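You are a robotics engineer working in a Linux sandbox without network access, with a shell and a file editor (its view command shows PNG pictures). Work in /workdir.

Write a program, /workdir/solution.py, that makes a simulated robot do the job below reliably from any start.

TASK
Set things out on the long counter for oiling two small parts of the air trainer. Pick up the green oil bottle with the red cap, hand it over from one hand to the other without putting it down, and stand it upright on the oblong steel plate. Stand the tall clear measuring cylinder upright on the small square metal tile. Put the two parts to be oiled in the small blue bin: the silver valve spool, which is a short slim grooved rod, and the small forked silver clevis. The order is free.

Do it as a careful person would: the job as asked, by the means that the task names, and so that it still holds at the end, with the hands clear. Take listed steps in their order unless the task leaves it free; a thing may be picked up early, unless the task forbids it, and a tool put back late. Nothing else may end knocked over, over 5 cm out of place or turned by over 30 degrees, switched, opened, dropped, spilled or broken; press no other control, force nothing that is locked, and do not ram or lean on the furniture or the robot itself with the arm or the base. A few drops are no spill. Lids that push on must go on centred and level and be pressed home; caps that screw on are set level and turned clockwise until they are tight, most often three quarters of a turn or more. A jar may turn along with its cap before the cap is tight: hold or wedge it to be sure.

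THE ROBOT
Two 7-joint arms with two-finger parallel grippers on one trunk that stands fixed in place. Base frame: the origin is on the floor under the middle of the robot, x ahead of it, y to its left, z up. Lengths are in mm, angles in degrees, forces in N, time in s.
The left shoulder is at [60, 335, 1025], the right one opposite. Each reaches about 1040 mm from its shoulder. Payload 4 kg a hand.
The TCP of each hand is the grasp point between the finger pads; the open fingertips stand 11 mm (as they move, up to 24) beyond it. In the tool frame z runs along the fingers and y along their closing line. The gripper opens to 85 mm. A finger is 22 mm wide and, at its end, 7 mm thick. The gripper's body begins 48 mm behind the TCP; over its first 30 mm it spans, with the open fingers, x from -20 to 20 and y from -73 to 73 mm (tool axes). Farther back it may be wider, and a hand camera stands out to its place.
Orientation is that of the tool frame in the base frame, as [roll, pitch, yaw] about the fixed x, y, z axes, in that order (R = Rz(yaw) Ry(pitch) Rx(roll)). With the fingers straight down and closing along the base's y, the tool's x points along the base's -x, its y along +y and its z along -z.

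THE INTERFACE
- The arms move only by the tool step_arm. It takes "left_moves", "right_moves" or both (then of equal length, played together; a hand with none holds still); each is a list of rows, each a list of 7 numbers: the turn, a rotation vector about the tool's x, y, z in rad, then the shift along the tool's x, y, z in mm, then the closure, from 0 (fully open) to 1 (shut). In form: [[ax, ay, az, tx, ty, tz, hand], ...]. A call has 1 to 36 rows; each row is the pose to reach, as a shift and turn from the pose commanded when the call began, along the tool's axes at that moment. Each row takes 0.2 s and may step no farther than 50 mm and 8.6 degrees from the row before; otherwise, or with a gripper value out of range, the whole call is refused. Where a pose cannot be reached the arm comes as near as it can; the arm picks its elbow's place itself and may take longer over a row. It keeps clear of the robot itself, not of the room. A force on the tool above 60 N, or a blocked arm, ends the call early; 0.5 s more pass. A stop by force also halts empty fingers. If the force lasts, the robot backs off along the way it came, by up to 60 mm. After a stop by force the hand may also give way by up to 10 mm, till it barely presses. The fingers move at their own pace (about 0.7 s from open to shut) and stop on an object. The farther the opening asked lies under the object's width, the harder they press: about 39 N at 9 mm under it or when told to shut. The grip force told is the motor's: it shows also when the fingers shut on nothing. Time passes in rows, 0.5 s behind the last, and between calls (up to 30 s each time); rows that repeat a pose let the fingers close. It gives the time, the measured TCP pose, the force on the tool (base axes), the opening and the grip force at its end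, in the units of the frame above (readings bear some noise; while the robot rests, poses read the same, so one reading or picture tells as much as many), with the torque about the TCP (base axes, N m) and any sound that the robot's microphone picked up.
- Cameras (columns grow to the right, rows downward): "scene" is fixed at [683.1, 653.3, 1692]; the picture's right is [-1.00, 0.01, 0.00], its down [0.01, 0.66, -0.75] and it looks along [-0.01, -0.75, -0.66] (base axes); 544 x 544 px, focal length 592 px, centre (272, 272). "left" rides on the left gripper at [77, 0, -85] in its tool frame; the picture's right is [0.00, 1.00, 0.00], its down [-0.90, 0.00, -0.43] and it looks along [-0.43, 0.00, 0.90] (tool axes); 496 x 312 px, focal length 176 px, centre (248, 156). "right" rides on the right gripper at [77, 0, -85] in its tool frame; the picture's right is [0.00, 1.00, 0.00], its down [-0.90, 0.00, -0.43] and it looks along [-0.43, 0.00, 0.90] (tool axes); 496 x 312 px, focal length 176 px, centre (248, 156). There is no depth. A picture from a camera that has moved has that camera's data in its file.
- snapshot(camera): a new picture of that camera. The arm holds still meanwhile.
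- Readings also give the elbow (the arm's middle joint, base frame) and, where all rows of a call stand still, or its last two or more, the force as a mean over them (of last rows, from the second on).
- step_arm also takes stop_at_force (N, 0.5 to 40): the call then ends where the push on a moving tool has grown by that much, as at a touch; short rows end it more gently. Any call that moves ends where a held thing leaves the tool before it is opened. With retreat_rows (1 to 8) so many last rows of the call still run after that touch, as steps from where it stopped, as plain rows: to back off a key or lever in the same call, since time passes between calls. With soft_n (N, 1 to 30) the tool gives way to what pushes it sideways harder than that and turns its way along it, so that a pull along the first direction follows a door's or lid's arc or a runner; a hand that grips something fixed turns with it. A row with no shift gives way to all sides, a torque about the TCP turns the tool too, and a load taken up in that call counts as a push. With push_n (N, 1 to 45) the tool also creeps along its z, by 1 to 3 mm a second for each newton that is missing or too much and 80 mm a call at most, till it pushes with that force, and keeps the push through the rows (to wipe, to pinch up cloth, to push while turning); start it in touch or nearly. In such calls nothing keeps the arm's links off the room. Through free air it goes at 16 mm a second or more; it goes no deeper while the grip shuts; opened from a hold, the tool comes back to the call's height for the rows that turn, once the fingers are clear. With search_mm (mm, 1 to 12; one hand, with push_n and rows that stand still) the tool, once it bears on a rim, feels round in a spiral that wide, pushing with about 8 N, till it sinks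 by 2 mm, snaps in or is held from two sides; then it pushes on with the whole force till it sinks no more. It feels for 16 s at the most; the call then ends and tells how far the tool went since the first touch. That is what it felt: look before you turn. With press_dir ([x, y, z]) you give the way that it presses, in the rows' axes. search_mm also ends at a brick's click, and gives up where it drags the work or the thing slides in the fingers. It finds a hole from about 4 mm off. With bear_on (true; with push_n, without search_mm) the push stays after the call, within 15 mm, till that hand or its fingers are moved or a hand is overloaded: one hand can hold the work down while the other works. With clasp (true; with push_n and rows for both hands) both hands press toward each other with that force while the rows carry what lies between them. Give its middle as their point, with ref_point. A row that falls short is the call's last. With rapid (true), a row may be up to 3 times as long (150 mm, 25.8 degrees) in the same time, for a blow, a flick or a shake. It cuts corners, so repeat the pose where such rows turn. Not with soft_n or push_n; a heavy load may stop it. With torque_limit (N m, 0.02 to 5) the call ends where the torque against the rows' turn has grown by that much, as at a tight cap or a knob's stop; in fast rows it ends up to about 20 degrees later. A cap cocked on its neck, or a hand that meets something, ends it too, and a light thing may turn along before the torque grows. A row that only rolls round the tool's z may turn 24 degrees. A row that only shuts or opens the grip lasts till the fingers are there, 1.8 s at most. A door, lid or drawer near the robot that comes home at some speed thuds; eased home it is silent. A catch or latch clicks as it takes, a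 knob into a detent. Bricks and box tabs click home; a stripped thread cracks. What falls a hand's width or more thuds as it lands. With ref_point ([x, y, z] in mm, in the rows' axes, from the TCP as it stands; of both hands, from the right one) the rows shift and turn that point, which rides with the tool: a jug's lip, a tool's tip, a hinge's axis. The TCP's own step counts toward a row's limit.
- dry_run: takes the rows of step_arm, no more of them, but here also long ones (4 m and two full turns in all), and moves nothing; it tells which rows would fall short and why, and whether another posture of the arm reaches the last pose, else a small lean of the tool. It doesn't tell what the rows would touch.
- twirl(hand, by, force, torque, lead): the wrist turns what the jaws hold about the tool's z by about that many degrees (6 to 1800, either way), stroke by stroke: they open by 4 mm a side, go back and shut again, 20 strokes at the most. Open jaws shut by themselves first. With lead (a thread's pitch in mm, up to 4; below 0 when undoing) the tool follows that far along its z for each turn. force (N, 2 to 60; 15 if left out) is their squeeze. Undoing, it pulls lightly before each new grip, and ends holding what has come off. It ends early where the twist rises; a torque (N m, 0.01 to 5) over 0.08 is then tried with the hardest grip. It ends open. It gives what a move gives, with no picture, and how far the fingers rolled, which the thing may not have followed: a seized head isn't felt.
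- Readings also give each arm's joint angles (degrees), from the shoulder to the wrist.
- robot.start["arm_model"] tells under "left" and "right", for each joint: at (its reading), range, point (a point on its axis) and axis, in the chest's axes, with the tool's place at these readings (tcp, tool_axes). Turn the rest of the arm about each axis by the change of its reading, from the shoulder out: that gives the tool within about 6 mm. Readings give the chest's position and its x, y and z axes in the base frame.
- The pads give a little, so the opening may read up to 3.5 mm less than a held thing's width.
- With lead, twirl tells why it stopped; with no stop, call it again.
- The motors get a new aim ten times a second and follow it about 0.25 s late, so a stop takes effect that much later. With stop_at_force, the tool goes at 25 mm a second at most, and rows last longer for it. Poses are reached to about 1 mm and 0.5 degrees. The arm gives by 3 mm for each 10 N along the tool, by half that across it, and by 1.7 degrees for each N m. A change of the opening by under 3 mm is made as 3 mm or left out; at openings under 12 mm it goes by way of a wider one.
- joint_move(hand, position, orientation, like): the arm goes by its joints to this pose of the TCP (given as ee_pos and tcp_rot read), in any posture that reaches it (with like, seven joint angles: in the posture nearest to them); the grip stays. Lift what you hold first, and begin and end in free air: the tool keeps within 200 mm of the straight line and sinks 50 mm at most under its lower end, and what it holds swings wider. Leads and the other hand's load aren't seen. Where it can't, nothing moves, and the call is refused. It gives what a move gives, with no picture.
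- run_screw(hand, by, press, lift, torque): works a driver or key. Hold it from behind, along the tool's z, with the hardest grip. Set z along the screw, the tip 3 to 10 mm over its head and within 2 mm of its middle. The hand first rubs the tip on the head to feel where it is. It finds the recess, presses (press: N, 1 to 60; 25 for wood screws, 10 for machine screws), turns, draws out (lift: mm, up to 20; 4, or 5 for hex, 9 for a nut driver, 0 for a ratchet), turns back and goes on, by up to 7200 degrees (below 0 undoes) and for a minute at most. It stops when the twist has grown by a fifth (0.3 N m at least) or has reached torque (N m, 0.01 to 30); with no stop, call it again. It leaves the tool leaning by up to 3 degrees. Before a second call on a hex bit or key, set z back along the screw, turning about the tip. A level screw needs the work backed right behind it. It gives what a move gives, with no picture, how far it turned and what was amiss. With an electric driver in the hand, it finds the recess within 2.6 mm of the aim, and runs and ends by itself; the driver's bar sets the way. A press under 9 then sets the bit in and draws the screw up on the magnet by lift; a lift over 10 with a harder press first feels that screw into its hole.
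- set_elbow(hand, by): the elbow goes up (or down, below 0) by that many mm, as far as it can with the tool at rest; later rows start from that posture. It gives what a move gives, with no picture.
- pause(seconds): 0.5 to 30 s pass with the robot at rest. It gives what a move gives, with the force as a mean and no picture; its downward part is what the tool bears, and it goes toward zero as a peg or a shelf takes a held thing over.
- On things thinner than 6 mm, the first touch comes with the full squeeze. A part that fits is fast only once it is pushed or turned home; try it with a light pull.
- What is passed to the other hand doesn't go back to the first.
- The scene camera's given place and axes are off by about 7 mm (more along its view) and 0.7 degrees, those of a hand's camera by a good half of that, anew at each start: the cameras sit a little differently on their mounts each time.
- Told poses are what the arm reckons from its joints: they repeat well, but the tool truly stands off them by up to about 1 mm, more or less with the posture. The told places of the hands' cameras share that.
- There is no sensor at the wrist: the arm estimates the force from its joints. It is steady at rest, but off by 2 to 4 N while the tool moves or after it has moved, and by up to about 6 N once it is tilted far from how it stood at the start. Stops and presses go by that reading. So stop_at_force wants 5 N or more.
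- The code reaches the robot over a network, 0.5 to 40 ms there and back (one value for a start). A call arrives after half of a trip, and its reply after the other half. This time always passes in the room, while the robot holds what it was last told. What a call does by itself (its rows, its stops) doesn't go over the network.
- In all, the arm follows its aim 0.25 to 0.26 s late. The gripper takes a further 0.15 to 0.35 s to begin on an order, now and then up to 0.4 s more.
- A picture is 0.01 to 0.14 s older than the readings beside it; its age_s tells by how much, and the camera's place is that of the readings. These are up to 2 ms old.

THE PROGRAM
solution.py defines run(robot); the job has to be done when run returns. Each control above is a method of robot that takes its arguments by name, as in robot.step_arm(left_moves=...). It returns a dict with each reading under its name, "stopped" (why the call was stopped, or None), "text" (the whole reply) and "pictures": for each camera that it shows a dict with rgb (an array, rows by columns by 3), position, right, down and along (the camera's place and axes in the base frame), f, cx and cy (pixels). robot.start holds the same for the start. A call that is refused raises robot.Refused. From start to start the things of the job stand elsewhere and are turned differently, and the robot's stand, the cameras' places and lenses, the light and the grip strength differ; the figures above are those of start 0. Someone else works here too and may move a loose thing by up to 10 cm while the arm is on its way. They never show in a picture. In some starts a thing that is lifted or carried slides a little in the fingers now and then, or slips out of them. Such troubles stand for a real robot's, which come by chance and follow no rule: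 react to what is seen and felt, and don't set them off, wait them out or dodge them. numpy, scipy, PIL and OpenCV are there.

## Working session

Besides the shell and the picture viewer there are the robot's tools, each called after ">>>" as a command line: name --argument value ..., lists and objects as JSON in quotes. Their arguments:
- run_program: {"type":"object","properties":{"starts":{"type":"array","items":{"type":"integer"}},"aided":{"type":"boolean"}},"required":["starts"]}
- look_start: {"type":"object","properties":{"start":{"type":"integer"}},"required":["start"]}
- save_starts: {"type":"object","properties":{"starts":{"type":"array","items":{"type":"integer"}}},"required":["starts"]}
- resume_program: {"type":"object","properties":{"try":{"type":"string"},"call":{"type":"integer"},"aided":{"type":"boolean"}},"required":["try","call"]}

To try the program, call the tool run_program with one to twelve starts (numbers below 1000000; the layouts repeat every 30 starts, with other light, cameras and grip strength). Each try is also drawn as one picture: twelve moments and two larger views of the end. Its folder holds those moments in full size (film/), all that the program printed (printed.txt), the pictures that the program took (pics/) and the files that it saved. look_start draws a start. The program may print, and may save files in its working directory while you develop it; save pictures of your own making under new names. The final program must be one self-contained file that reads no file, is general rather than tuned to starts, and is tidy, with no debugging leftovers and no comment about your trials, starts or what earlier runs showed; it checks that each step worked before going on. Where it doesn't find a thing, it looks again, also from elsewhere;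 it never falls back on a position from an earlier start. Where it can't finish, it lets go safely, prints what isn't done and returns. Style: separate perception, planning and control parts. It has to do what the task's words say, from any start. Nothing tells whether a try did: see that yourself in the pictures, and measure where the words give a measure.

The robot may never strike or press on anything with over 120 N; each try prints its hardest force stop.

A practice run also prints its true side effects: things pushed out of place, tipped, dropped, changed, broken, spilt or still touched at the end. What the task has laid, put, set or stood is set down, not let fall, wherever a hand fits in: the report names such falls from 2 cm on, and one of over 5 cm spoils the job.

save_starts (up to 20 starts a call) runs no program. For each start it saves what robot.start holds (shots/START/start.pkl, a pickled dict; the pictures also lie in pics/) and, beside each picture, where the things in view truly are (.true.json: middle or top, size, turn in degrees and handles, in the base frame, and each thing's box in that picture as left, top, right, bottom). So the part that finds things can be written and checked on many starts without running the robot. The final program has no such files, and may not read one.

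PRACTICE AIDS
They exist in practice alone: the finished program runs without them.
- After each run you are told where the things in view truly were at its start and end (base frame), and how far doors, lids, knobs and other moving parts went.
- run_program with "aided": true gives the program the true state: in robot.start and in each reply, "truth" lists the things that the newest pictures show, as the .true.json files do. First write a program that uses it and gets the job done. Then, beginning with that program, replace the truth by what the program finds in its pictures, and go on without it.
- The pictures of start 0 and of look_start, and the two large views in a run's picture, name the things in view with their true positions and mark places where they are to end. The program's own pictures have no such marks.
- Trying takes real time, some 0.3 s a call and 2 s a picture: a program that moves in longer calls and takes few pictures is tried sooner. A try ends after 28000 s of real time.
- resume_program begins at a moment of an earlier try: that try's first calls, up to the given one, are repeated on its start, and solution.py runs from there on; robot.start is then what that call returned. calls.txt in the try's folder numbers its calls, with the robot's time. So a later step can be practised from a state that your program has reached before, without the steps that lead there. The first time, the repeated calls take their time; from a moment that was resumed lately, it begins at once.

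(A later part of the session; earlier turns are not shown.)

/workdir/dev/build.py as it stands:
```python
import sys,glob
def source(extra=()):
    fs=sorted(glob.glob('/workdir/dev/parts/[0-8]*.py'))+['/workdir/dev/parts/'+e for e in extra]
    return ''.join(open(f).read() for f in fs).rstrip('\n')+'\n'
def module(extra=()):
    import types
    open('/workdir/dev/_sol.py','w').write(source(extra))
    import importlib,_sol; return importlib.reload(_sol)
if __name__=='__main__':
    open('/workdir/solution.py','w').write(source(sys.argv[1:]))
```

```bash
cd /workdir/dev; sed -n 185,600p parts/20_planning.py
```

```text
class Space:
    """What one arm has to keep clear of: the counter, the things, the furniture, the other arm."""

    def __init__(self, arm, things, other=None, blind=False, leeway=0.0):
        self.arm = arm
        self.things = things
        self.other = other
        self.leeway = leeway
        self.prisms = [(thing.name, prism) for thing in things.values() for prism in prisms_of(thing)] + FURNITURE
        self.prisms.append(("trainer", (TRAINER_FRONT + 500, trainer_side(things) + 500, 0, 500, 500, 0, 0, 2000)))
        if blind:
            self.prisms.append(("unseen", UNSEEN_THINGS))

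    def outward(self, place):
        return heading_of(place[..., :3] - self.arm.shoulder)

    def clearance(self, joints, opening, load=None, touch=()):
        """The least gap in each posture. The pads and their load may meet what touch names."""
        body, ends = self.arm.balls(joints, opening, load)
        body[..., 3] -= self.leeway
        whole = np.concatenate([body, ends], -2)
        above = (body if "counter" in touch else whole)[..., 2:, :]
        gaps = [(above[..., 2] - above[..., 3]).min(-1) - COUNTER]
        gaps += [prism_gap(body if name in touch else whole, prism) for name, prism in self.prisms]
        if self.other is not None:
            gaps.append(ball_gap(whole, self.other))
        return np.min(gaps, 0)

    def ground_gap(self, places, but=()):
        """How far places lie from the nearest thing, seen from above."""
        gaps = [thing.gap_to(places) for name, thing in self.things.items() if name not in but]
        return np.min(gaps + [np.full(places.shape[:-1], 1000.0)], 0)

    def rate(self, poses, opening, load=None, touch=(), ample=AMPLE_MARGIN):
        """How roomy and easy each row of poses is, at its worst; -inf where it can't be done."""
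        joints = self.arm.inverse(poses)
        slack = self.arm.slack(joints)
        moment = self.arm.moment(np.nan_to_num(joints), WEIGHTS[load.name] if load else 0.0)
        able = (slack.min((-1, -2)) > LEAST_SLACK) & (moment.max(-1) < MOST_MOMENT)
        scores = np.full(len(poses), -np.inf)
        if able.any():
            joints = joints[able]
            gap = self.clearance(joints, opening, load, touch).min(-1)
            strain = 0.6 * np.maximum(22 - slack[able], 0).sum(-1) + 8 * np.maximum(moment[able] - EASY_MOMENT, 0)
            strain += 5 * abs(np.sin(np.radians(joints[..., 4])) * np.sin(np.radians(joints[..., 5])))
            room = AMPLE_MARGIN * (2 * np.sqrt(np.clip(gap / ample, 0, 1)) - 1)
            scores[able] = np.where(gap > LEAST_MARGIN, room - strain.max(-1), -np.inf)
        return scores

    def spare_room(self, joints, opening, load, margin):
        """The room to spare along tracks of postures; near a tight end less than the margin is asked."""
        gaps, track = self.clearance(joints, opening, load), self.arm.forward(joints)[0]
        asked = [gaps[..., end] - 1.5 + 0.15 * np.maximum(length(track - track[..., end, :]) - 80, 0)
                 for end in (slice(1), slice(-1, None))]
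        return (gaps - np.minimum(np.minimum(*asked), margin)).min(-1)

    def way_points(self, start, goal):
        """Poses above, beside and nearer the shoulder than both ends of a move and its middle."""
        poses = []
        for pose in pose_of(*self.arm.forward(np.array([start, (start + goal) / 2, goal]))[:2]):
            point, heading, pitch, outward = pose[:3], pose[3], pose[4], self.outward(pose)
            for rise, back in product((0, 50, 110, 180, 250), (0, 90, 220)):
                place = point + rise * UP - back * level(outward)
                poses.append([*place, heading, pitch])
                if rise > 100:
                    poses.append([*place, outward, np.clip(pitch, 20, 55)])
            for rise, back, pan in product((30, 160), (60, 220), (-18, 18)):
                spoke = turn_about(UP, pan) @ (point - self.arm.shoulder - back * level(outward))
                poses.append([*(self.arm.shoulder + spoke + rise * UP), heading + pan, pitch])
        return np.array(poses)

    def passable(self, a, b, opening):
        """Whether the straight joint move from a to b is free."""
        return self.spare_room(np.linspace(a, b, 4 + int(abs(b - a).max() / 1.5)), opening, None, TRAVEL_MARGIN) > 0

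    def halts(self, a, b):
        """Postures that cut a joint move into pieces which keep as near a straight line as joint_move wants."""
        for count in range(1, 7):
            cuts = np.linspace(a, b, count + 1)
            tracks = self.arm.forward(np.linspace(cuts[:-1], cuts[1:], 12))[0]
            stray = length(tracks - np.linspace(tracks[0], tracks[-1], 12)).max()
            if stray < 120 and (tracks[[0, -1], :, 2].min(0) - tracks[..., 2].min(0)).max() < 30:
                break
        return list(cuts[1:])

    def legs(self, start, pose, opening, barred, wary):
        """The joint moves of a path; if wary, with a halt a little before its end."""
        path = self.path(start, pose, opening, barred)
        if not path:
            return []
        halts = [(halt, b) for a, b in zip(path, path[1:]) for halt in self.halts(a, b)]
        last = np.linspace(halts[-2][0] if len(halts) > 1 else start, path[-1], 40)
        left = length(self.arm.forward(last)[0] - pose[:3])
        if wary and left[0] > 1.5 * HALT_BEFORE:
            halts.insert(-1, (last[left > HALT_BEFORE][-1], path[-1]))
        legs = [Leg(*self.arm.forward(halt)[:2], halt, node) for halt, node in halts]
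        return [*legs[:-1], Leg(pose[:3], tool_axes(*pose[3:]), path[-1], path[-1])]

    def path(self, start, pose, opening, barred):
        """For an empty hand: postures from the start on, joined by free joint moves; none without a way."""
        goal = self.arm.inverse(pose)
        if self.arm.slack(goal).min() < 1:
            return []
        vias = self.way_points(start, goal)
        nodes = np.vstack([start, goal, self.arm.inverse(vias), self.arm.inverse(vias, flip=True)])
        keep = (self.arm.slack(nodes).min(-1) > LEAST_SLACK) & (abs(nodes[:, 4]) < 140)
        keep[keep] = self.clearance(nodes[keep], opening) > TRAVEL_MARGIN
        keep[:2] = True
        nodes = nodes[keep]
        position = self.arm.forward(nodes)[0]
        costs = 60 + length(position - position[:, None]) + 2 * abs(nodes - nodes[:, None]).max(-1)
        for joints in barred:
            costs[0, abs(nodes - joints).max(-1) < 3] = 0
        checked = set()
        for _ in range(PATH_TRIES):
            total, before = dijkstra(costs, indices=0, return_predecessors=True)
            if np.isinf(total[1]):
                break
            route = [1]
            while route[0] != 0:
                route.insert(0, before[route[0]])
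            for i, j in zip(route, route[1:]):
                if (i, j) not in checked and not self.passable(nodes[i], nodes[j], opening):
                    costs[i, j] = costs[j, i] = 0
                    break
                checked.add((i, j))
            else:
                return list(nodes[route])
        return []

    def routes(self, start, goal, grip):
        """The corners of ways that rise to a height, bend once, and come down there or at the goal."""
        first, last = self.outward(start), self.outward(goal)
        goal = goal.copy()
        goal[3] = start[3] + wrap(last - first) + wrap(goal[3] - last) - wrap(start[3] - first)
        aside = np.array([*level(heading_of(goal - start) + 90), 0, 0])
        first, last = (pose[2] - grip.hang(pose[4]) for pose in (start, goal))
        profiles = set()
        for height in COUNTER + np.array(grip.carry_heights):
            up, down = (end if end > height - 3 else height for end in (first, last))
            profiles |= {(first, up, height, height, down, last), (first, up, max(up, last), last, last, last)}
        routes = []
        for profile, share, offset in product(sorted(profiles), (0.25, 0.5, 0.75), DETOURS):
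            for turned, swerve in ((share, 0), (share, -25), (share, 25), (0, 0), (1, 0)):
                via = start + (share, share, 0, turned, turned) * (goal - start) + offset * aside + (0, 0, 0, swerve, 0)
                routes.append(np.array([start, start, via, via, goal, goal]))
                routes[-1][:, 2] = profile
        routes = np.array(routes)
        routes[..., 2] += grip.hang(routes[..., 4])
        return routes

    def haul(self, joints, start, goal, grip, support):
        """Poses along a free way for a load: low and over bare counter if it can be; None without a way."""
        routes = self.routes(start, goal, grip)
        tracks = np.concatenate([np.linspace(routes[:, i], routes[:, i + 1], count, False, axis=1)
                                 for i, count in enumerate((3, 12, 2, 12, 3))] + [routes[:, 5:]], 1)
        legs = np.diff(routes, axis=1)
        costs = (length(legs[..., :3]) + 0.5 * abs(legs[..., 2]) + 1.5 * length(legs[..., 3:])).sum(-1)
        costs += 0.3 * np.hypot(length(legs[..., :3]), 3 * length(legs[..., 3:])).sum(-1)
        ground = self.ground_gap(tracks[..., :3], [support]) - grip.width / 2
        costs += 12 * np.clip(np.minimum(ground[:, [0, -1]].min(-1), 20) - ground.min(-1), 0, 25)
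        costs += 5 * np.maximum(min(start[0], goal[0], SAFE_FROM_EDGE) - tracks[..., 0].min(-1), 0)
        if support == "bin":
            over = self.things["bin"].gap_to(tracks[..., :3]) < 20
            height = tracks[..., 2] - grip.hang(tracks[..., 4])
            costs += 40 * np.clip(over * (height - height[:, -1:] - 1), 0, 10).max(-1)
            tracks = raised(tracks, SKIM)
        for batch in np.array_split(np.argsort(costs), 30):
            postures = self.arm.follow(joints, tracks[batch])
            room = self.spare_room(postures, grip.width, grip, HAUL_MARGIN)
            missed = length(self.arm.forward(postures)[0] - tracks[batch, :, :3]).max(-1)
            able = (room > 0) & (missed < 12) & (self.arm.slack(postures)[:, 3:].min((-1, -2)) > 1)
            able &= self.arm.moment(postures, WEIGHTS[grip.name])[:, 3:].max(-1) < MOST_MOMENT + 0.5
            if able.any():
                route = routes[batch[np.where(able, costs[batch] - 3 * np.minimum(room, 12), np.inf).argmin()]]
                legs = [between(a, b, CARRY_STEP) for a, b in zip(route, route[1:]) if length(b - a) > 0.1]
                return np.vstack([legs[0], *(np.vstack([a[-1], b]) for a, b in zip(legs, legs[1:]))])
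        return None

    def stage(self, poses, grip):
        """How many poses to go before the next look: few where a slipping vessel would sweep a thing along."""
        if grip.name in PARTS:
            return 16
        near = self.ground_gap(poses[:8, :3]) < grip.width / 2 + 3
        moving = length((poses[:8] - poses[0])[:, :2]) > 1
        return min(8, 3 + np.append(near & moving, True).argmax()) if (near & moving).any() else 8


# --------------------------------------------------------------------------
# Planning: grips and the order of the work
# --------------------------------------------------------------------------

APPROACH = 85.0
OVER_BIN = 75.0
MEETINGS_TRIED = 10
PART_GRIPS = (  # the fingers' play, shifts, gaps and leeway: roomy grips first, then those for tight places
    (24, (0,), (2,), 0),
    (8, (0, -5, 5), (2,), 0),
    (6, (0, -4, 4, -8, 8, -11, 11), (2, 6), 8),
)
HIGH_GRIPS = {"bottle": 88.0, "cylinder": 95.0}
LOW_GRIP = 35.0
GRIP_SPACING = HIGH_GRIPS["bottle"] - LOW_GRIP
HIGHEST_HOLD = {"bottle": 130.0, "cylinder": 152.0}
LIFTING_REACH = 910.0
LONGEST_DRAW = 95.0
DROP_COSTS = {0: 0, 6: 9, 11: 17, 16: 32, 24: 70}
PLATE_LEEWAY = 20.0
PARKED = {"left": np.array([360.0, 380, 1230, -15, 55]), "right": np.array([350.0, -500, 1230, 10, 55])}


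@dataclass
class Grip:
    """How a hand holds a thing: the thing's middle and long axis in the tool frame."""

    name: str
    width: float
    centre: np.ndarray
    axis: np.ndarray
    merit: float = 0.0
    play: float = 35.0

    @property
    def opening(self):
        """The opening with which the fingers come and go."""
        return min(FULL_OPENING, self.width + self.play)

    @property
    def lift(self):
        return 14.0 if self.name in PARTS else 28.0

    @property
    def carry_heights(self):
        """Heights over the counter for the load's underside; a part at least just clears the bin's rim."""
        return (56.0, 89.0, 130.0, 200.0) if self.name in PARTS else (50.0, 75.0, 115.0, 200.0)

    @property
    def upright_pitch(self):
        return np.degrees(np.arctan2(-self.axis[2], self.axis[0]))

    @property
    def height(self):
        """How far over a vessel's foot the pads hold it."""
        return SIZES[self.name][2] / 2 - self.centre @ self.axis

    @property
    def precarious(self):
        return self.name in PROFILES and not (self.height < HIGHEST_HOLD[self.name] and -5 < self.upright_pitch < 50)

    @property
    def endwise(self):
        return abs(self.axis[1]) > 0.7

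    @cached_property
    def balls(self):
        """Balls round the held thing, in the tool frame."""
        if self.name not in PROFILES:
            long, _, thick = SIZES[self.name]
            spots = np.linspace(thick - long, long - thick, 5) / 2
            return np.array([(*(self.centre + s * self.axis), thick / 2) for s in spots])
        half = SIZES[self.name][2] / 2
        radius = SIZES[self.name][0] / 2
        across = np.array([(0, 1, 0), np.cross(self.axis, (0, 1, 0))])
        rim = (radius - 6) * level(np.arange(0, 360, 45))[:, :2] @ across + (6 - half) * self.axis
        core = [(*(self.centre + (h - half) * self.axis), radius_at(self.name, h))
                for h in np.linspace(radius, 2 * half - 12, 7)]
        return np.array(core + [(*(self.centre + point), 6) for point in rim])

    def hang(self, pitch):
        """How far the load or the fingertips reach below the TCP."""
        ends = carried(np.vstack([pad_balls(self.width), self.balls]), np.zeros(3), tool_axes(0.0, pitch))
        return (ends[..., 3] - ends[..., 2]).max(-1)

    def hovering(self, pose):
        """The pose over a given one at which a carry ends."""
        return raised(pose, max(COUNTER + self.carry_heights[0] + self.hang(pose[4]) - pose[2], 0))

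    def poses(self, centre, headings, pitch):
        """Poses of the hand that have the thing's middle at the given place."""
        headings, pitch = np.broadcast_arrays(np.array(headings, float), pitch)
        position = centre - tool_axes(headings, pitch) @ self.centre
        return np.concatenate([position, np.stack([headings, pitch], -1)], -1)

    def thing_at(self, position, axes):
        """The held thing, with the tool at that pose."""
        return Thing(self.name, position + axes @ self.centre, axes @ self.axis)


def vessel_grip(name, height, pitch):
    """A grip round an upright vessel, at a height over its foot."""
    axes = tool_axes(0.0, pitch)
    centre = (SIZES[name][2] / 2 - height) * UP + (1 if name == "bottle" else 4, 0, 0)
    return Grip(name, 2 * radius_at(name, height), centre @ axes, UP @ axes, 0.3 * (pitch - 30))


def part_grip(name, endwise, pitch, play, ahead, tip_gap):
    """A grip on a lying part, by its ends or across, with the fingertips just over the surface.

    The part's middle lies so far ahead of the middle of the pads.
    """
    width, middle = SIZES[name][0 if endwise else 1], SIZES[name][2] / 2
    tip, p = fingertip(width), np.radians(pitch)
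    corner = tip * np.array([np.cos(p), 0, -np.sin(p)]) - PAD_HALF_WIDTH * np.array([np.sin(p), 0, np.cos(p)])
    rise = middle - tip_gap
    behind = rise / np.tan(p)
    before = min(rise * np.tan(p), 2 * PAD_HALF_WIDTH / np.sin(p) - behind)
    axes = tool_axes(0.0, pitch)
    centre = corner + ((before - behind) / 2 + ahead * (1 if endwise else 2), 0, rise)
    axis = np.array([0.0, 1, 0]) if endwise else axes[0]
    return Grip(name, width, centre @ axes, axis, -0.25 * abs(85 - pitch) - 10 * endwise - abs(ahead) - 2 * tip_gap + 4, play)


def backed_off(poses, distance):
    back = -distance * tool_axes(poses[..., 3], poses[..., 4])[..., 2]
    return poses + np.concatenate([back, 0 * back[..., :2]], -1)


def raised(poses, height):
    return poses + np.array([0, 0, height, 0, 0])


@dataclass
class Choice:
    """A rated way to take or leave a thing. A take names how it is left, and a place if that isn't the goal."""

    score: float = -np.inf
    hand: str = None
    grip: Grip = None
    pose: np.ndarray = None
    leave: "Choice" = None
    aside: Thing = None

    def __bool__(self):
        return bool(np.isfinite(self.score))

    @property
    def thing(self):
        return self.grip.thing_at(self.pose[:3], tool_axes(*self.pose[3:]))

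    def adapted_to(self, grip):
        """The pose that has a vessel upright at the same place, after it has moved in the hand."""
        return replace(self, grip=grip, pose=grip.poses(self.thing.centre, self.pose[3], grip.upright_pitch))


def best(choices):
    return max(choices, key=lambda choice: choice.score, default=Choice())


def jointly(*scores):
    """The score of steps that all have to work: mostly that of the worst."""
    return min(scores) + 0.1 * (np.mean(scores) - min(scores)) if np.isfinite(min(scores)) else -np.inf


def in_place(name, things, slack=1.0):
    """Whether a thing is seen to rest well on or in its goal."""
    thing, goal = things.get(name), things.get(GOALS[name])
    if thing is None or goal is None:
        return False
    offset = abs((thing.centre - goal.centre) @ turn_about(UP, goal.yaw))[:2]
    if name in PARTS:
        return offset.max() < BIN_INSIDE and thing.centre[2] < goal.top
    allowed = 10 * slack + np.array([PLATE_LEEWAY * (name == "bottle"), 0])
    return thing.standing and support_of(thing, things) == goal.name and (offset < allowed).all()


@dataclass
class Planner:
    """Chooses hands, grips and poses. Once the bottle is handed over, only its keeper takes it."""

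    arms: dict
    things: dict
    giver: str = None
    keeper: str = None
    failures: tuple = ()
    leeway: float = 0.0

    def having(self, *things):
        return replace(self, things={**self.things, **{thing.name: thing for thing in things}})

    def space(self, hand, without=None, other=None):
        things = {name: thing for name, thing in self.things.items() if name != without}
        return Space(self.arms[hand], things, other, leeway=self.leeway)

    def hands_for(self, name):
        return (self.keeper,) if name == "bottle" and self.keeper else HANDS

    def shunned(self, hand, poses):
        """A penalty for poses like those that have failed before."""
        return sum(25.0 * (length(pose_change(pose, poses)) < 20) for failed, pose in self.failures if failed == hand)

    def draw(self, hand, thing):
        """The change of pose that draws a far bottle along the counter to where the arm can lift it."""
        spoke = (self.arms[hand].shoulder - thing.centre) * (1, 1, 0)
        needed = thing is self.things.get("bottle") and support_of(thing, self.things) == "counter"
        return np.append(needed * max(length(spoke) - LIFTING_REACH, 0) * unit(spoke), (0, 0))

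    def choose(self, hand, grip, thing, poses, merits=0.0, other=None):
        """The best of some poses at a thing, for coming or going empty and for rising or sinking with it."""
        space, touch = self.space(hand, thing.name, other), ("counter", support_of(thing, self.things))
        empty = np.stack([backed_off(poses, share * APPROACH) for share in (0, 0.3, 0.65, 1)], 1)
        draw = self.draw(hand, thing)
        if length(draw) > LONGEST_DRAW:
            return Choice()
        loaded = np.stack([poses, raised(poses, grip.lift * (other is None))], 1) + draw
        scores = self.space(hand, thing.name).rate(loaded, grip.width, None if grip.name in PARTS else grip, touch)
        able = np.isfinite(scores)
        if able.any():
            scores[able] = np.minimum(scores[able], space.rate(empty[able], grip.opening, touch=touch))
        scores += grip.merit + merits - 0.25 * length(draw) - self.shunned(hand, poses)
        return Choice(scores.max(), hand, grip, poses[scores.argmax()])

    # Ways to take and to leave things

    def stand(self, hand, grip, thing, heading=None, other=None):
```

```bash
cd /workdir/dev; cat parts/10_perception.py parts/17_world.py
```

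```text
# --------------------------------------------------------------------------
# Perception: pictures and the cameras' true places
# --------------------------------------------------------------------------

CAMERAS = ("scene", *HANDS)
MOUNT_SPREAD = np.array([(7, 7, 12, 0.7, 0.7, 0.7)] + [(4, 4, 4, 0.4, 0.4, 0.4)] * 2)
OPPONENT_COLOURS = np.float32([(1, 1, 1), (1.5, 0, -1.5), (-0.75, 1.5, -0.75)]) / 3
MAP_STEP = 2.0
PATCH = 22


def blur(image, sigma):
    return cv2.GaussianBlur(image, (0, 0), sigma)


def sample(image, columns, rows):
    """The image's values at tables of pixels; zero outside it."""
    return cv2.remap(image, np.float32(columns), np.float32(rows), cv2.INTER_LINEAR)


class View:
    """A picture with its camera and the robot's balls at that time."""

    def __init__(self, camera, picture, balls):
        self.camera = camera
        self.rgb = np.float32(picture["rgb"])
        self.f = float(picture["f"])
        self.middle = np.float32([picture["cx"], picture["cy"]]) - 0.5
        self.told = np.array(picture["position"]), np.array([picture[k] for k in ("right", "down", "along")]).T
        self.position, self.axes = self.told
        self.balls = balls
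        self.edge_maps = {}

    def remount(self, error):
        """Corrects the told place by a shift and a turn in the camera's own axes."""
        position, axes = self.told
        self.position = position + axes @ error[:3]
        self.axes = axes @ Rotation.from_rotvec(np.radians(error[3:])).as_matrix()

    def pixels(self, x, y, z):
        """Columns and rows of points in the camera's axes; those behind it fall outside the picture."""
        scale = self.f / np.maximum(z, 1e-3)
        return np.clip(x * scale + self.middle[0], -5000, 5000), np.clip(y * scale + self.middle[1], -5000, 5000)

    def project(self, points):
        """Columns, rows and depths of points in the base frame."""
        x, y, z = np.moveaxis((points - self.position) @ self.axes, -1, 0)
        return *self.pixels(x, y, z), z

    def on_counter(self, columns, rows):
        rays = np.stack([columns - self.middle[0], rows - self.middle[1], 0 * rows + self.f], -1) @ self.axes.T
        return self.position + rays * (COUNTER - self.position[2]) / rays[..., 2:]

    def cover(self, groups):
        """The pixels that lie within or just round the hull of any group of points."""
        mask = np.zeros(self.rgb.shape[:2], np.uint8)
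        for points in groups:
            columns, rows, depth = self.project(points)
            if (depth > 2).sum() > 2:
                corners = np.int32(np.stack([columns, rows], -1)[depth > 2].round())
                cv2.fillConvexPoly(mask, cv2.convexHull(corners), 1)
        return cv2.dilate(mask, cv2.getStructuringElement(cv2.MORPH_ELLIPSE, (7, 7))) > 0

    @cached_property
    def free(self):
        """The pixels that the robot leaves free."""
        rays = self.balls[:, :3] - self.position
        side = unit(np.cross(rays, self.axes[:, 0] + 1e-3))
        rings = level(np.arange(0, 360, 30))[:, :2] @ np.stack([side, np.cross(unit(rays), side)], 1)
        rings = self.balls[:, None, :3] + 1.05 * self.balls[:, None, 3:] * rings
        ahead = (self.project(rings)[2].min(1) > 2) & (length(rays) > 1.5 * self.balls[:, 3])
        return np.pad(~self.cover(rings[ahead])[2:-2, 2:-2], 2)

    @cached_property
    def tints(self):
        """For red, green and blue, how plainly each pixel has that colour."""
        image = np.log(blur(self.rgb, 0.7) + 12)
        pale = self.free & (np.ptp(image, axis=-1) < 0.35)
        image -= np.median(image[pale], 0) if pale.any() else 0
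        lead = image - np.maximum(np.roll(image, 1, -1), np.roll(image, 2, -1))
        return np.clip((lead - 0.1) / 0.15, 0, 1)

    def edges(self, scale):
        """Each pixel's edge as a vector of twice its angle, and how busy it is there from 0 to 1."""
        if scale not in self.edge_maps:
            image = np.log(self.rgb + 20) @ OPPONENT_COLOURS.T
            dy, dx = np.gradient(blur(image, 0.6 * scale) - blur(image, 3.5 * scale), axis=(0, 1))
            some = self.free[::3, ::3] | (self.free.mean() < 0.01)
            noise = np.median((dx * dx + dy * dy)[::3, ::3][some], 0)
            gain = 1 / (noise + 0.2 * noise[0] + 1e-8)
            energy, plus, cross = (dx * dx + dy * dy) @ gain, (dx * dx - dy * dy) @ gain, 2 * dx * dy @ gain
            usual = np.median(energy[::3, ::3][some]) + 1e-6
            around = 0.4 * energy + 0.8 * blur(energy, 1.5 * scale) + 1.5 * usual
            near = blur(energy, 0.8 * scale)
            self.edge_maps[scale] = np.dstack([plus / around, cross / around]), near / (near + 12 * usual)
        return self.edge_maps[scale]


def grain_map(view, places):
    """The counter's fine grain at a grid of places, and where the view shows it."""
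    *pixels, depth = view.project(places)
    grey = sample(np.log(view.rgb.mean(-1) + 8), *pixels)
    shown = (sample(np.float32(view.free), *pixels) > 0.99) & (depth < 3.2 * view.f)
    grain = blur(grey, 0.9) - blur(grey, 3.0)
    usual = np.median(abs(grain[shown])) if shown.any() else 1.0
    return grain * shown * (blur(grain * grain, 2.0) < (4 * usual) ** 2), shown


def grain_matches(first, second, places, reach):
    """Pairs of places at which two maps show the same patch of grain."""
    both = cv2.blur(np.float32(first[1] & second[1]), (2 * PATCH, 2 * PATCH))
    edge = PATCH + reach
    for i, j in product(*(range(edge, count - edge, PATCH + 12) for count in both.shape)):
        if both[i, j] < 0.85:
            continue
        fits = cv2.matchTemplate(second[0][i - edge:i + edge, j - edge:j + edge],
                                 first[0][i - PATCH:i + PATCH, j - PATCH:j + PATCH], cv2.TM_CCORR_NORMED)
        u, v = np.unravel_index(fits.argmax(), fits.shape)
        if fits[u, v] > 0.35 and 0 < min(u, v) and max(u, v) < 2 * reach:
            lines = fits[u - 1:u + 2, v], fits[u, v - 1:v + 2]
            du, dv = ((c - a) / (4 * b - 2 * a - 2 * c + 1e-9) for a, b, c in lines)
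            yield places[i, j], places[i, j] + MAP_STEP * np.array([u + du - reach, v + dv - reach, 0])


def calibrate(views):
    """The errors of the cameras' mounts that make all views agree about the counter's grain."""
    places = grid(*(np.arange(*span, MAP_STEP) for span in WORK_AREA), [COUNTER])[:, :, 0]

    def remount(scaled):
        errors = dict(zip(CAMERAS, scaled.reshape(-1, 6) * MOUNT_SPREAD))
        for view in views:
            view.remount(errors[view.camera])
        return errors

    def misfit(scaled):
        remount(scaled)
        return np.concatenate([scaled] + [(a.on_counter(*p) - b.on_counter(*q)).ravel() for a, p, b, q in pairs])

    scaled = np.zeros(MOUNT_SPREAD.size)
    for reach, tolerance in ((16, 4.0), (4, 1.0)):
        remount(scaled)
        pairs = []
        for (a, first), (b, second) in combinations([(view, grain_map(view, places)) for view in views], 2):
            found = np.array(list(grain_matches(first, second, places, reach)))
            if len(found):
                pairs.append((a, a.project(found[:, 0])[:2], b, b.project(found[:, 1])[:2]))
        scaled = least_squares(misfit, scaled, loss="cauchy", f_scale=tolerance).x
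    return remount(scaled)


# --------------------------------------------------------------------------
# Perception: the things' outlines
# --------------------------------------------------------------------------

HALO = 14.0


def halo_round(long, wide):
    """Points a little way off a rectangle."""
    ring = level(np.arange(0, 360, 22.5))
    return (ring / abs(ring).max(-1, keepdims=True) * (long / 2, wide / 2, 0) + HALO * ring).T


def square(half):
    corners = half * np.array([(1, 1), (-1, 1), (-1, -1), (1, -1)])
    return list(zip(corners, np.roll(corners, 1, 0)))


class Block:
    """The edges of a box that lies level, with more lines (from, to) on its top."""

    faces_the_eye = False

    def __init__(self, size, spacing, lines=()):
        half = np.array(size) / 2
        edges = [(np.array([*a, half[2]]), np.array([*b, half[2]]), UP, UP) for a, b in lines]
        for (i, j, k), s, t in product(((0, 1, 2), (1, 2, 0), (2, 0, 1)), (-1, 1), (-1, 1)):
            along, first, second = np.eye(3)[[i, j, k]] * np.array([[1], [s], [t]])
            if size[i] > 15:
                edges.append((half * (first + second - along), half * (first + second + along), first, second))
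        marks = []
        for a, b, first, second in edges:
            count = max(2, round(length(b - a) / spacing))
            marks += [(a + (b - a) * (n + 0.5) / count, (b - a) / count, first, second) for n in range(count)]
        self.points, self.steps, *self.faces = np.float32(marks).transpose(1, 2, 0)
        self.core = (grid(np.linspace(-0.7, 0.7, 4), (-0.6, 0.6), [0.6]).reshape(-1, 3) * half).T
        self.halo = halo_round(*size[:2])

    def outline(self, eyes):
        """For eyes in the shape's axes: points on its edges, their steps along them, and which are seen."""
        first, second = (eyes @ face > (self.points * face).sum(0) for face in self.faces)
        return self.points, self.steps, first | second


class Round:
    """The edges of a turned shape: sides (height, radius, height, radius), rings (height, radius, facing)."""

    faces_the_eye = True

    def __init__(self, height, spacing, sides, rings, core):
        marks = []
        for (h0, r0, h1, r1), side in product(sides, (-1, 1)):
            count = max(2, round(np.hypot(h1 - h0, r1 - r0) / spacing))
            marks += [(h0 + (h1 - h0) * share - height / 2, r0 + (r1 - r0) * share,
                       (h1 - h0) / count, (r1 - r0) / count, side) for share in (np.arange(count) + 0.5) / count]
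        self.sides = np.float32(marks).T
        marks = []
        for h, r, facing in rings:
            count = max(12, round(2 * np.pi * r / spacing))
            marks += [(h - height / 2, r, 2 * np.pi * (n + 0.5) / count, 2 * np.pi * r / count, facing)
                      for n in range(count)]
        self.rings = np.float32(marks).T
        self.core = np.outer((1, 0, 0), np.array(core) - height / 2)
        self.halo = halo_round(height, 2 * rings[0][1])

    def outline(self, eyes):
        """For eyes in the shape's axes: points on its edges, their steps along them, and which are seen."""
        rise, distance = eyes[:, :1], eyes[:, 2:] + 1e-3
        h, r, dh, dr, side = self.sides
        c = np.clip((r + dr / dh * (rise - h)) / distance, -1, 1)
        s = side * np.sqrt(1 - c * c)
        sides = h, r * s, r * c, dh, dr * s, dr * c, abs(c) < 1
        h, r, angle, step, facing = self.rings
        c, s = np.cos(angle), np.sin(angle)
        rings = h, r * s, r * c, 0 * h, step * c, -step * s, (distance * c > r) | (facing * (rise - h) > 0)
        marks = np.concatenate([np.stack(np.broadcast_arrays(*part), 1) for part in (sides, rings)], 2)
        return marks[:, :3], marks[:, 3:6], marks[:, 6] > 0


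SHAPES = {
    "bottle": Round(170, 10, [(3, 34, 136, 34), (136, 34, 152, 15.5), (153, 14.3, 169, 14.3)],
                    [(2, 33.7, -1), (45, 34.4, 0), (92, 34.4, 0), (136, 34, 1), (153, 14.3, 0), (169.5, 13.4, 1)],
                    (10, 25, 105, 120, 135)),
    "cylinder": Round(170, 7, [(3, 22.8, 170, 24.8)], [(1.5, 23, 1), (170.3, 24.7, 1)], range(25, 150, 20)),
    "spool": Round(70, 4, [(0, 8, 17, 8), (17, 4.5, 28, 4.5), (28, 8, 42, 8), (42, 4.5, 53, 4.5), (53, 8, 70, 8)],
                   [(0, 8, -1), (17, 8, 1), (28, 8, -1), (42, 8, 1), (53, 8, -1), (70, 8, 1)], range(4, 70, 9)),
    "clevis": Block((50, 20, 20), 5, [((-4, -5.5), (25, -5.5)), ((-4, 5.5), (25, 5.5)), ((-4, -5.5), (-4, 5.5))]),
    "plate": Block((140, 70, 12), 12),
    "tile": Block((62, 62, 9), 6),
    "bin": Block((117, 117, 50), 16, square(BIN_INSIDE)),
    "supply": Block((122, 76, 75), 14),
    "valve": Block((52, 36, 36), 9),
}
TINTS = {"valve": 0, "bottle": 1, "bin": 2}
PERIODS = {"bottle": 360, "cylinder": 360, "clevis": 360, "tile": 90, "bin": 90}


def frames_of(shape, centres, axes, view):
    """A shape's axes (as columns) at each pose; a round one turns its z toward the camera."""
    across = unit(np.cross(view.position - centres if shape.faces_the_eye else UP, axes))
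    return np.stack([axes, across, np.cross(axes, across)], -1)


def outline_points(thing, view):
    shape = SHAPES[thing.name]
    frame = frames_of(shape, thing.centre, thing.axis, view)
    points = shape.outline(((view.position - thing.centre) @ frame)[None])[0]
    return thing.centre + (frame @ points.reshape(3, -1)).T


# --------------------------------------------------------------------------
# Perception: keeping track of the things
# --------------------------------------------------------------------------

MOVED_AT_MOST = 135.0
WELL_SHOWN = 50.0
CLOSE_BY = 350.0
BYSTANDERS = ("supply", "valve")


def clearly_better(new, old):
    """Whether a fit beats another; the farther off it is, the better it has to match."""
    distance = min(length(new.thing.centre - old.thing.centre), 90)
    return new.score > (1.1 + distance / 100) * max(old.score, 0) + 0.02


class World:
    """What the pictures have shown of the things and of the cameras."""

    def __init__(self):
        self.mounts = {}
        self.things = {}
        self.gone = {}
        self.refuted = []

    def view(self, camera, picture, balls):
        view = View(camera, picture, balls)
        view.remount(self.mounts.get(camera, np.zeros(6)))
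        return view

    def best_real(self, fits):
        """The best fit, but rather not one at a place where a close look has shown nothing."""
        def refuted(thing):
            return any(ghost.name == thing.name and length(ghost.centre - thing.centre) < 15 for ghost in self.refuted)

        return max(fits, key=lambda fit: (fit.sure and not refuted(fit.thing), fit.score), default=Fit())

    def find(self, names, views):
        """Searches the whole counter for things; the first views also tell how the cameras are mounted."""
        self.mounts = self.mounts or calibrate(views)
        for name in names:
            fit = self.best_real(search(name, views, self.things))
            if name in PROFILES and fit.score < 1.5 * SURE[name]:
                fit = self.best_real([*search(name, views, self.things, lying=True), *filter(None, [fit])])
            if fit.sure:
                self.things[name] = fit.thing

    def follow(self, name, views, loads):
        """Keeps a thing where it was, unless the views show it better close by or plainly elsewhere."""
        thing, others = self.things[name], {**self.things, **loads}
        matcher = Matcher(name, views, others, support_of(thing, self.things), thing.centre)
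        old, new = matcher.fit(thing), matcher.refine(thing.centre, thing.axis)
        occupied = matcher.occupied(thing)
        self.gone[name] = old.shown > WELL_SHOWN and new.score < 0.5 * SURE[name] and not occupied
        close = new.shown > 3 * WELL_SHOWN and min(length(view.position - thing.centre) for view in views) < CLOSE_BY
        if close and new.sure and clearly_better(new, old) and name not in BYSTANDERS:
            self.things[name] = new.thing
        if old.shown > WELL_SHOWN and new.score < (0.5 if occupied and not close else 1.3) * SURE[name]:
            found = self.best_real(search(name, views, others, thing.centre, MOVED_AT_MOST))
            needed = 2.0 if occupied else 0.75 if self.gone[name] else 1.1
            if found.score > needed * SURE[name] and clearly_better(found, new):
                self.things[name], self.gone[name] = found.thing, False

    def update(self, views, loads):
        """Follows all things, and tells whether any has changed its place."""
        before = dict(self.things)
        for name in SIZES:
            if name in self.things:
                self.follow(name, views, loads)
        return any(self.things[name] is not thing for name, thing in before.items())

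    def forget(self, name):
        if name in self.things:
            self.refuted.append(self.things.pop(name))

    def confirm(self, name):
        """Forgets a thing if the last look has shown its place without it; tells whether it is still known."""
        if self.gone.get(name):
            self.forget(name)
        return name in self.things

    def in_hand(self, vessel, axes, views):
        """A held vessel as the views show it: it may have slid or tilted between the pads."""
        ahead = np.cross(vessel.axis, axes[:, 1])
        matcher = Matcher(vessel.name, views, {}, None, vessel.centre)
        slides = grid(np.arange(-12.0, 91, 3), np.arange(-9, 10, 3), np.arange(-15, 16, 3)).reshape(-1, 3)
        centres = vessel.centre + slides[:, :2] @ np.array([-vessel.axis, ahead])
        tilts = turn_about(axes[:, 1], slides[:, 2]) @ vessel.axis
        starts = np.argsort(-matcher.rate(centres, tilts, matcher.coarse)[0])[:4]
        new = best_fit(matcher.refine(centre, axis, np.array([vessel.axis, ahead]), axes[:, 1])
                       for centre, axis in [(vessel.centre, vessel.axis), *zip(centres[starts], tilts[starts])])
        return new.thing if new.score > max(0.7 * SURE[vessel.name], 1.12 * matcher.fit(vessel).score + 0.02) else vessel
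```

```bash
cd /workdir/dev; cat parts/15_search.py parts/90_truth.py; python3 build.py 90_truth.py; wc -l ../solution.py
```

```text
# --------------------------------------------------------------------------
# Perception: finding things
# --------------------------------------------------------------------------

SHORT_OUTLINE = 60.0
CANDIDATES = 8
BATCH = 600
BUSIEST = 1500
SURE = {"bottle": 0.25, "bin": 0.3, "valve": 0.2, "supply": 0.3, "plate": 0.35, "tile": 0.28,
        "spool": 0.15, "clevis": 0.3, "cylinder": 0.17}


@dataclass
class Fit:
    """A pose of a thing, how well it matches, and how many pixels of its outline are in view."""

    thing: Thing = None
    score: float = 0.0
    shown: float = 0.0

    def __bool__(self):
        return self.thing is not None

    @property
    def sure(self):
        return bool(self) and self.score > SURE[self.thing.name]


def mouth_of(box):
    """The inner corners of the bin's rim."""
    return box.centre + (box.top - box.centre[2]) * UP + 1.35 * BIN_INSIDE * level(box.yaw + np.arange(45, 360, 90))


class Matcher:
    """Rates poses of one thing on a support by how well its outline and its colour show in some views."""

    def __init__(self, name, views, things, support, near):
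        self.name, self.shape, self.views, self.support = name, SHAPES[name], views, support
        self.fine, self.coarse = [], []
        hiding = [thing for other, thing in things.items()
                  if other not in (name, support) and not (other == "cylinder" and name == "tile")]
        for view in views:
            free = np.float32(view.free & ~view.cover(outline_points(thing, view) for thing in hiding))
            if support == "bin":
                free *= view.cover([mouth_of(things["bin"])])
            fault = 1 - view.tints[..., TINTS[name]] if name in TINTS else view.tints.max(-1)
            pixels_per_mm = view.f / length(near - view.position)
            scale = 1 if pixels_per_mm < 0.75 else 2 if pixels_per_mm < 1.6 else 4
            for maps, (edges, stir) in ((self.fine, view.edges(max(scale // 2, 1))), (self.coarse, view.edges(scale))):
                maps.append([np.dstack([edges * free[..., None], free]), np.dstack([fault * free, stir * free, free])])
            self.coarse[-1][0] = blur(self.coarse[-1][0], 1.3 * scale)

    def evidence(self, view, edges, looks, centres, axes):
        """For each pose: edges found on the outline, its length in view, and the looks within and round it."""
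        frames = frames_of(self.shape, centres, axes, view)
        turn, shift = np.float32(view.axes.T @ frames), np.float32((centres - view.position) @ view.axes)[..., None]
        points, steps, seen = self.shape.outline(-(shift * turn).sum(1))
        x, y, z = (turn @ points + shift).transpose(1, 0, 2)
        dx, dy, dz = (turn @ steps).transpose(1, 0, 2)
        z = np.maximum(z, 1e-3)
        dx, dy = (dx - x * dz / z) * view.f / z, (dy - y * dz / z) * view.f / z
        plus, cross, free = sample(edges, *view.pixels(x, y, z)).transpose(2, 0, 1)
        squared = dx * dx + dy * dy + 1e-9
        weight = seen * np.minimum(np.sqrt(squared), 8)
        found = (weight * (plus * (dy * dy - dx * dx) - 2 * cross * dx * dy) / squared).sum(1)
        shown = (weight * free).sum(1)
        trust = np.clip((shown / (weight.sum(1) + 1e-9) - 0.2) / 0.5, 0, 1)
        within, around = (sample(looks, *view.pixels(*(turn @ np.float32(marks) + shift).transpose(1, 0, 2))).sum(1)
                          for marks in (self.shape.core, self.shape.halo))
        return trust[:, None] * np.column_stack([found, shown, within, around])

    def cues(self, centres, axes, maps):
        """For each pose: the share of its outline that shows, its length, wrong colour, and stir within and round it."""
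        sums = np.zeros((len(centres), 8))
        for view, (edges, looks) in zip(self.views, maps):
            *pixels, depth = view.project(centres)
            reach = view.middle + 0.4 * max(SIZES[self.name]) * view.f / np.maximum(depth, 1)[:, None]
            rows = np.flatnonzero((abs(np.transpose(pixels) - view.middle) < reach).all(-1) & (depth > 1))
            for i in range(0, len(rows), BATCH):
                batch = rows[i:i + BATCH]
                sums[batch] += self.evidence(view, edges, looks, centres[batch], axes[batch])
        found, shown, fault, within, inner, _, around, outer = sums.T
        fault = (fault + 0.5 * (self.name in TINTS)) / (inner + 0.5)
        within, around = (within + 0.1) / (inner + 0.5), (around + 0.1) / (outer + 0.5)
        return found / (shown + SHORT_OUTLINE), shown, fault, within, around

    def rate(self, centres, axes, maps):
        """Each pose's score, and the length of its outline that is in view."""
        scores, shown, fault, within, around = self.cues(centres, axes, maps)
        if self.support == "bin":
            return scores * (1 - fault ** 2) * np.clip(2 * within, 0, 1.3), shown
        if self.name in PARTS:
            return scores * (1 - around) * np.clip(2 * (within - around) + 0.3, 0.1, 2), shown
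        if self.name in ("plate", "tile", "cylinder"):
            scores *= 1 - within
        return scores * (1 - fault ** 2), shown

    def fit(self, thing):
        scores, shown = self.rate(thing.centre[None], thing.axis[None], self.fine)
        return Fit(thing, scores[0], shown[0])

    def occupied(self, thing):
        """Whether a small part's place is as busy as it is with the part there, even if its outline is faint."""
        return self.name in PARTS and self.cues(thing.centre[None], thing.axis[None], self.fine)[3][0] > 0.5

    def refine(self, centre, axis, shifts=np.eye(3)[:2], hinge=UP):
        """Climbs to the best pose nearby, shifting along two directions and turning about a hinge."""
        turn = np.degrees(5.0 / max(SIZES[self.name])) * (abs(axis @ hinge) < 0.9)
        moves = grid((0, -1, 1), (0, -1, 1), (0, -1, 1) if turn else (0,)).reshape(-1, 3)
        for maps, step in ((self.coarse, 1), (self.fine, 0.4), (self.fine, 0.15)):
            for _ in range(5):
                centres = centre + 2.5 * step * moves[:, :2] @ shifts
                axes = turn_about(hinge, turn * step * moves[:, 2]) @ axis
                scores, shown = self.rate(centres, axes, maps)
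                best = scores.argmax()
                centre, axis = centres[best], axes[best]
                if best == 0:
                    break
        return Fit(Thing(self.name, centre, axis), scores[best], shown[best])

    def busiest(self, places):
        """The places round which most edges of the right colour lie."""
        total = 0
        for view, (_, looks) in zip(self.views, self.coarse):
            *pixels, depth = view.project(np.resize(places, (len(places) // 1000 + 1, 1000, 3)))
            spread = np.clip(0.3 * max(SIZES[self.name]) * view.f / max(np.median(depth), 300), 1, 15)
            fault, stir, free = looks.transpose(2, 0, 1)
            total += sample(blur(np.dstack([stir * (1 - fault), free]), spread), *pixels).reshape(-1, 2)
        return places[np.argsort(-(total[:, 0] / (total[:, 1] + 0.3))[:len(places)])[:BUSIEST]]

    def search(self, places, standing):
        """The best fits with the thing's middle near any of the places."""
        axes = UP[None]
        if not standing:
            axes = level(np.arange(0, PERIODS.get(self.name, 180), np.degrees(13.0 / max(SIZES[self.name]))))
            places = self.busiest(places) if len(places) > BUSIEST else places
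        scores = self.rate(np.repeat(places, len(axes), 0), np.tile(axes, (len(places), 1)), self.coarse)[0]
        scores = scores.reshape(len(places), -1)
        fits = []
        while len(fits) < CANDIDATES and scores.max() > 0.01:
            i, j = np.unravel_index(scores.argmax(), scores.shape)
            fits.append(self.refine(places[i], axes[j]))
            scores[length(places - places[i]) < 12] = 0
        return fits


def best_fit(fits):
    return max(fits, key=lambda fit: fit.score, default=Fit())


def search(name, views, things, near=None, reach=np.inf, lying=False):
    """Fits of a thing at all free places of the counter and of what it may rest on."""
    size = Thing(name, UP, level(0.0) if lying else UP).size
    step = 4.0 if max(size) < 100 or name == "cylinder" else 6.0
    area = grid(*(np.arange(*span, step) for span in WORK_AREA), [COUNTER]).reshape(-1, 3)
    if "supply" in things:
        area = area[(area[:, 0] < TRAINER_FRONT + 40) | (area[:, 1] < trainer_side(things))]
    if near is not None:
        area = area[length((area - near)[:, :2]) < reach]
    gaps = {other: thing.gap_to(area) for other, thing in things.items() if other != name and thing.foot < COUNTER + 2}
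    fits = []
    for support in ("counter", *(other for other in SUPPORTS.get(name, ()) if other in gaps and not lying)):
        allowed = np.ones(len(area), bool)
        for other, gap in gaps.items():
            allowed &= gap < 0 if other == support else gap > 0.3 * min(size[:2]) * (support == "counter")
        if allowed.any():
            places = area[allowed]
            places[:, 2] = (things[support].seat if support in things else COUNTER) + size[2] / 2
            matcher = Matcher(name, views, things, support, places.mean(0))
            fits += matcher.search(places, name in PROFILES and not lying)
    return fits




# ---- development only: logs the calls and compares what the program believes with the truth
import pickle, sys, time, traceback, copy
np.set_printoptions(precision=1, suppress=True, linewidth=200)
NAMES={'air tool oil can':'bottle','steel slide plate':'plate','measuring cylinder':'cylinder','polished metal tile':'tile','valve spool':'spool','rod clevis':'clevis','parts bin':'bin','power supply box':'supply','valve body':'valve'}
TRUTH={}
RESUME={}
LOG=[]
LOOKS=[]
class Proxy:
    def __init__(s,r): s.r=r; s.start={**RESUME.get('start',{}),**r.start}; s.Refused=r.Refused; s.note(r.start); LOG.append(('start',{},s.start,dict(TRUTH)))
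    def note(s,rep):
        for t in rep.get('truth',[]):
            if t['name'] in NAMES and 'centre' in t: TRUTH[NAMES[t['name']]]={**t,'call':len(LOG)}
            if t['name']=='bin blue' and TRUTH.get('bin',{}).get('call')!=len(LOG): TRUTH['bin']={'centre':[t['top'][0],t['top'][1],t['top'][2]+22],'yaw':t['yaw'],'tilt':0,'call':len(LOG)}
    def __getattr__(s,n):
        def f(**k):
            try: rep=getattr(s.r,n)(**k)
            except s.Refused as e:
                print('  after',len(LOG)-1,n,'REFUSED',str(e)[:90],np.array(k.get('position',0)),np.array(k.get('like',0))); raise
            s.note(rep)
            LOG.append((n,k,{a:b for a,b in rep.items() if a not in('truth',)},dict(TRUTH)))
            if rep['stopped'] and 'as much as' not in rep['stopped']: print('  call',len(LOG)-1,n,rep['stopped'][:90])
            return rep
        return f
def plain(t): return (t.name,np.array(t.centre),np.array(t.axis))
_look=Job.look; _transfer=Job.transfer; _find=World.find; SAID={}
def compare(job,things):
    for n,t in things.items():
        T=TRUTH.get(n)
        if T and len(LOG)-T['call']<=3:
            d=t.centre-np.array(T['centre'])
            if n not in BYSTANDERS and length(d)>6 and length(d-SAID.get(n,0))>3: print('  call',len(LOG)-1,'WRONG',n,d,'tilt',T['tilt']); SAID[n]=d
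def look(s):
    before={n:plain(t) for n,t in s.world.things.items()}; hb={h:(g.name,g.width,g.centre,g.axis) for h,g in s.body.held.items() if g}; old=dict(s.body.held)
    r=_look(s)
    LOOKS.append(dict(call=len(LOG),before=before,held=hb,after={n:plain(t) for n,t in s.world.things.items()},held_after={h:(g.name,g.width,g.centre,g.axis) for h,g in s.body.held.items() if g},fits={},mounts=s.world.mounts))
    for n,t in s.world.things.items():
        if n in before and length(t.centre-before[n][1])>9: print('  call',len(LOG)-1,'moved',n,t.centre-before[n][1])
    for h,g in s.body.held.items():
        if g and length(g.centre-old[h].centre)>5: print('  call',len(LOG)-1,'slid',g.name,'to %.0f'%g.height)
    compare(s,{**s.world.things,**{g.name:s.body.load(h) for h,g in s.body.held.items() if g and g.name in PROFILES}})
    return r
def transfer(s,c):
    print(len(LOG)-1,c.grip.name,c.hand[0],'%.0f'%c.score,'aside' if c.aside else ''); return _transfer(s,c)
def find(s,names,views):
    _find(s,names,views)
    for n in names:
        if n not in s.things: print('  NOT FOUND',n)
        elif n in TRUTH and length(s.things[n].centre-TRUTH[n]['centre'])>7: print('  find WRONG',n,s.things[n].centre-TRUTH[n]['centre'])
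Job.look=look; Job.transfer=transfer; World.find=find
_do=Job.do
def do(s):
    if RESUME:
        s.laid=set(RESUME['laid']); s.keeper=RESUME['keeper']; s.world.mounts={k:np.array(v) for k,v in RESUME['mounts'].items()}
        s.world.things={n:Thing(n,np.array(c),np.array(a)) for n,(c,a) in RESUME['things'].items()}; s.body.closure={h:1-s.body.opening(h)/85 for h in HANDS}
        exec(RESUME['code'],{**globals(),'s':s})
    try: _do(s)
    except Exception: traceback.print_exc(file=sys.stdout); raise
Job.do=do
_run=run
def run(robot):
    t=time.process_time()
    try: _run(Proxy(robot))
    finally: pickle.dump(LOG,open('log.pkl','wb')); pickle.dump(LOOKS,open('looks.pkl','wb')); print('calls',len(LOG),'looks',len(LOOKS),'cpu %.0f'%(time.process_time()-t))
2056 ../solution.py
```

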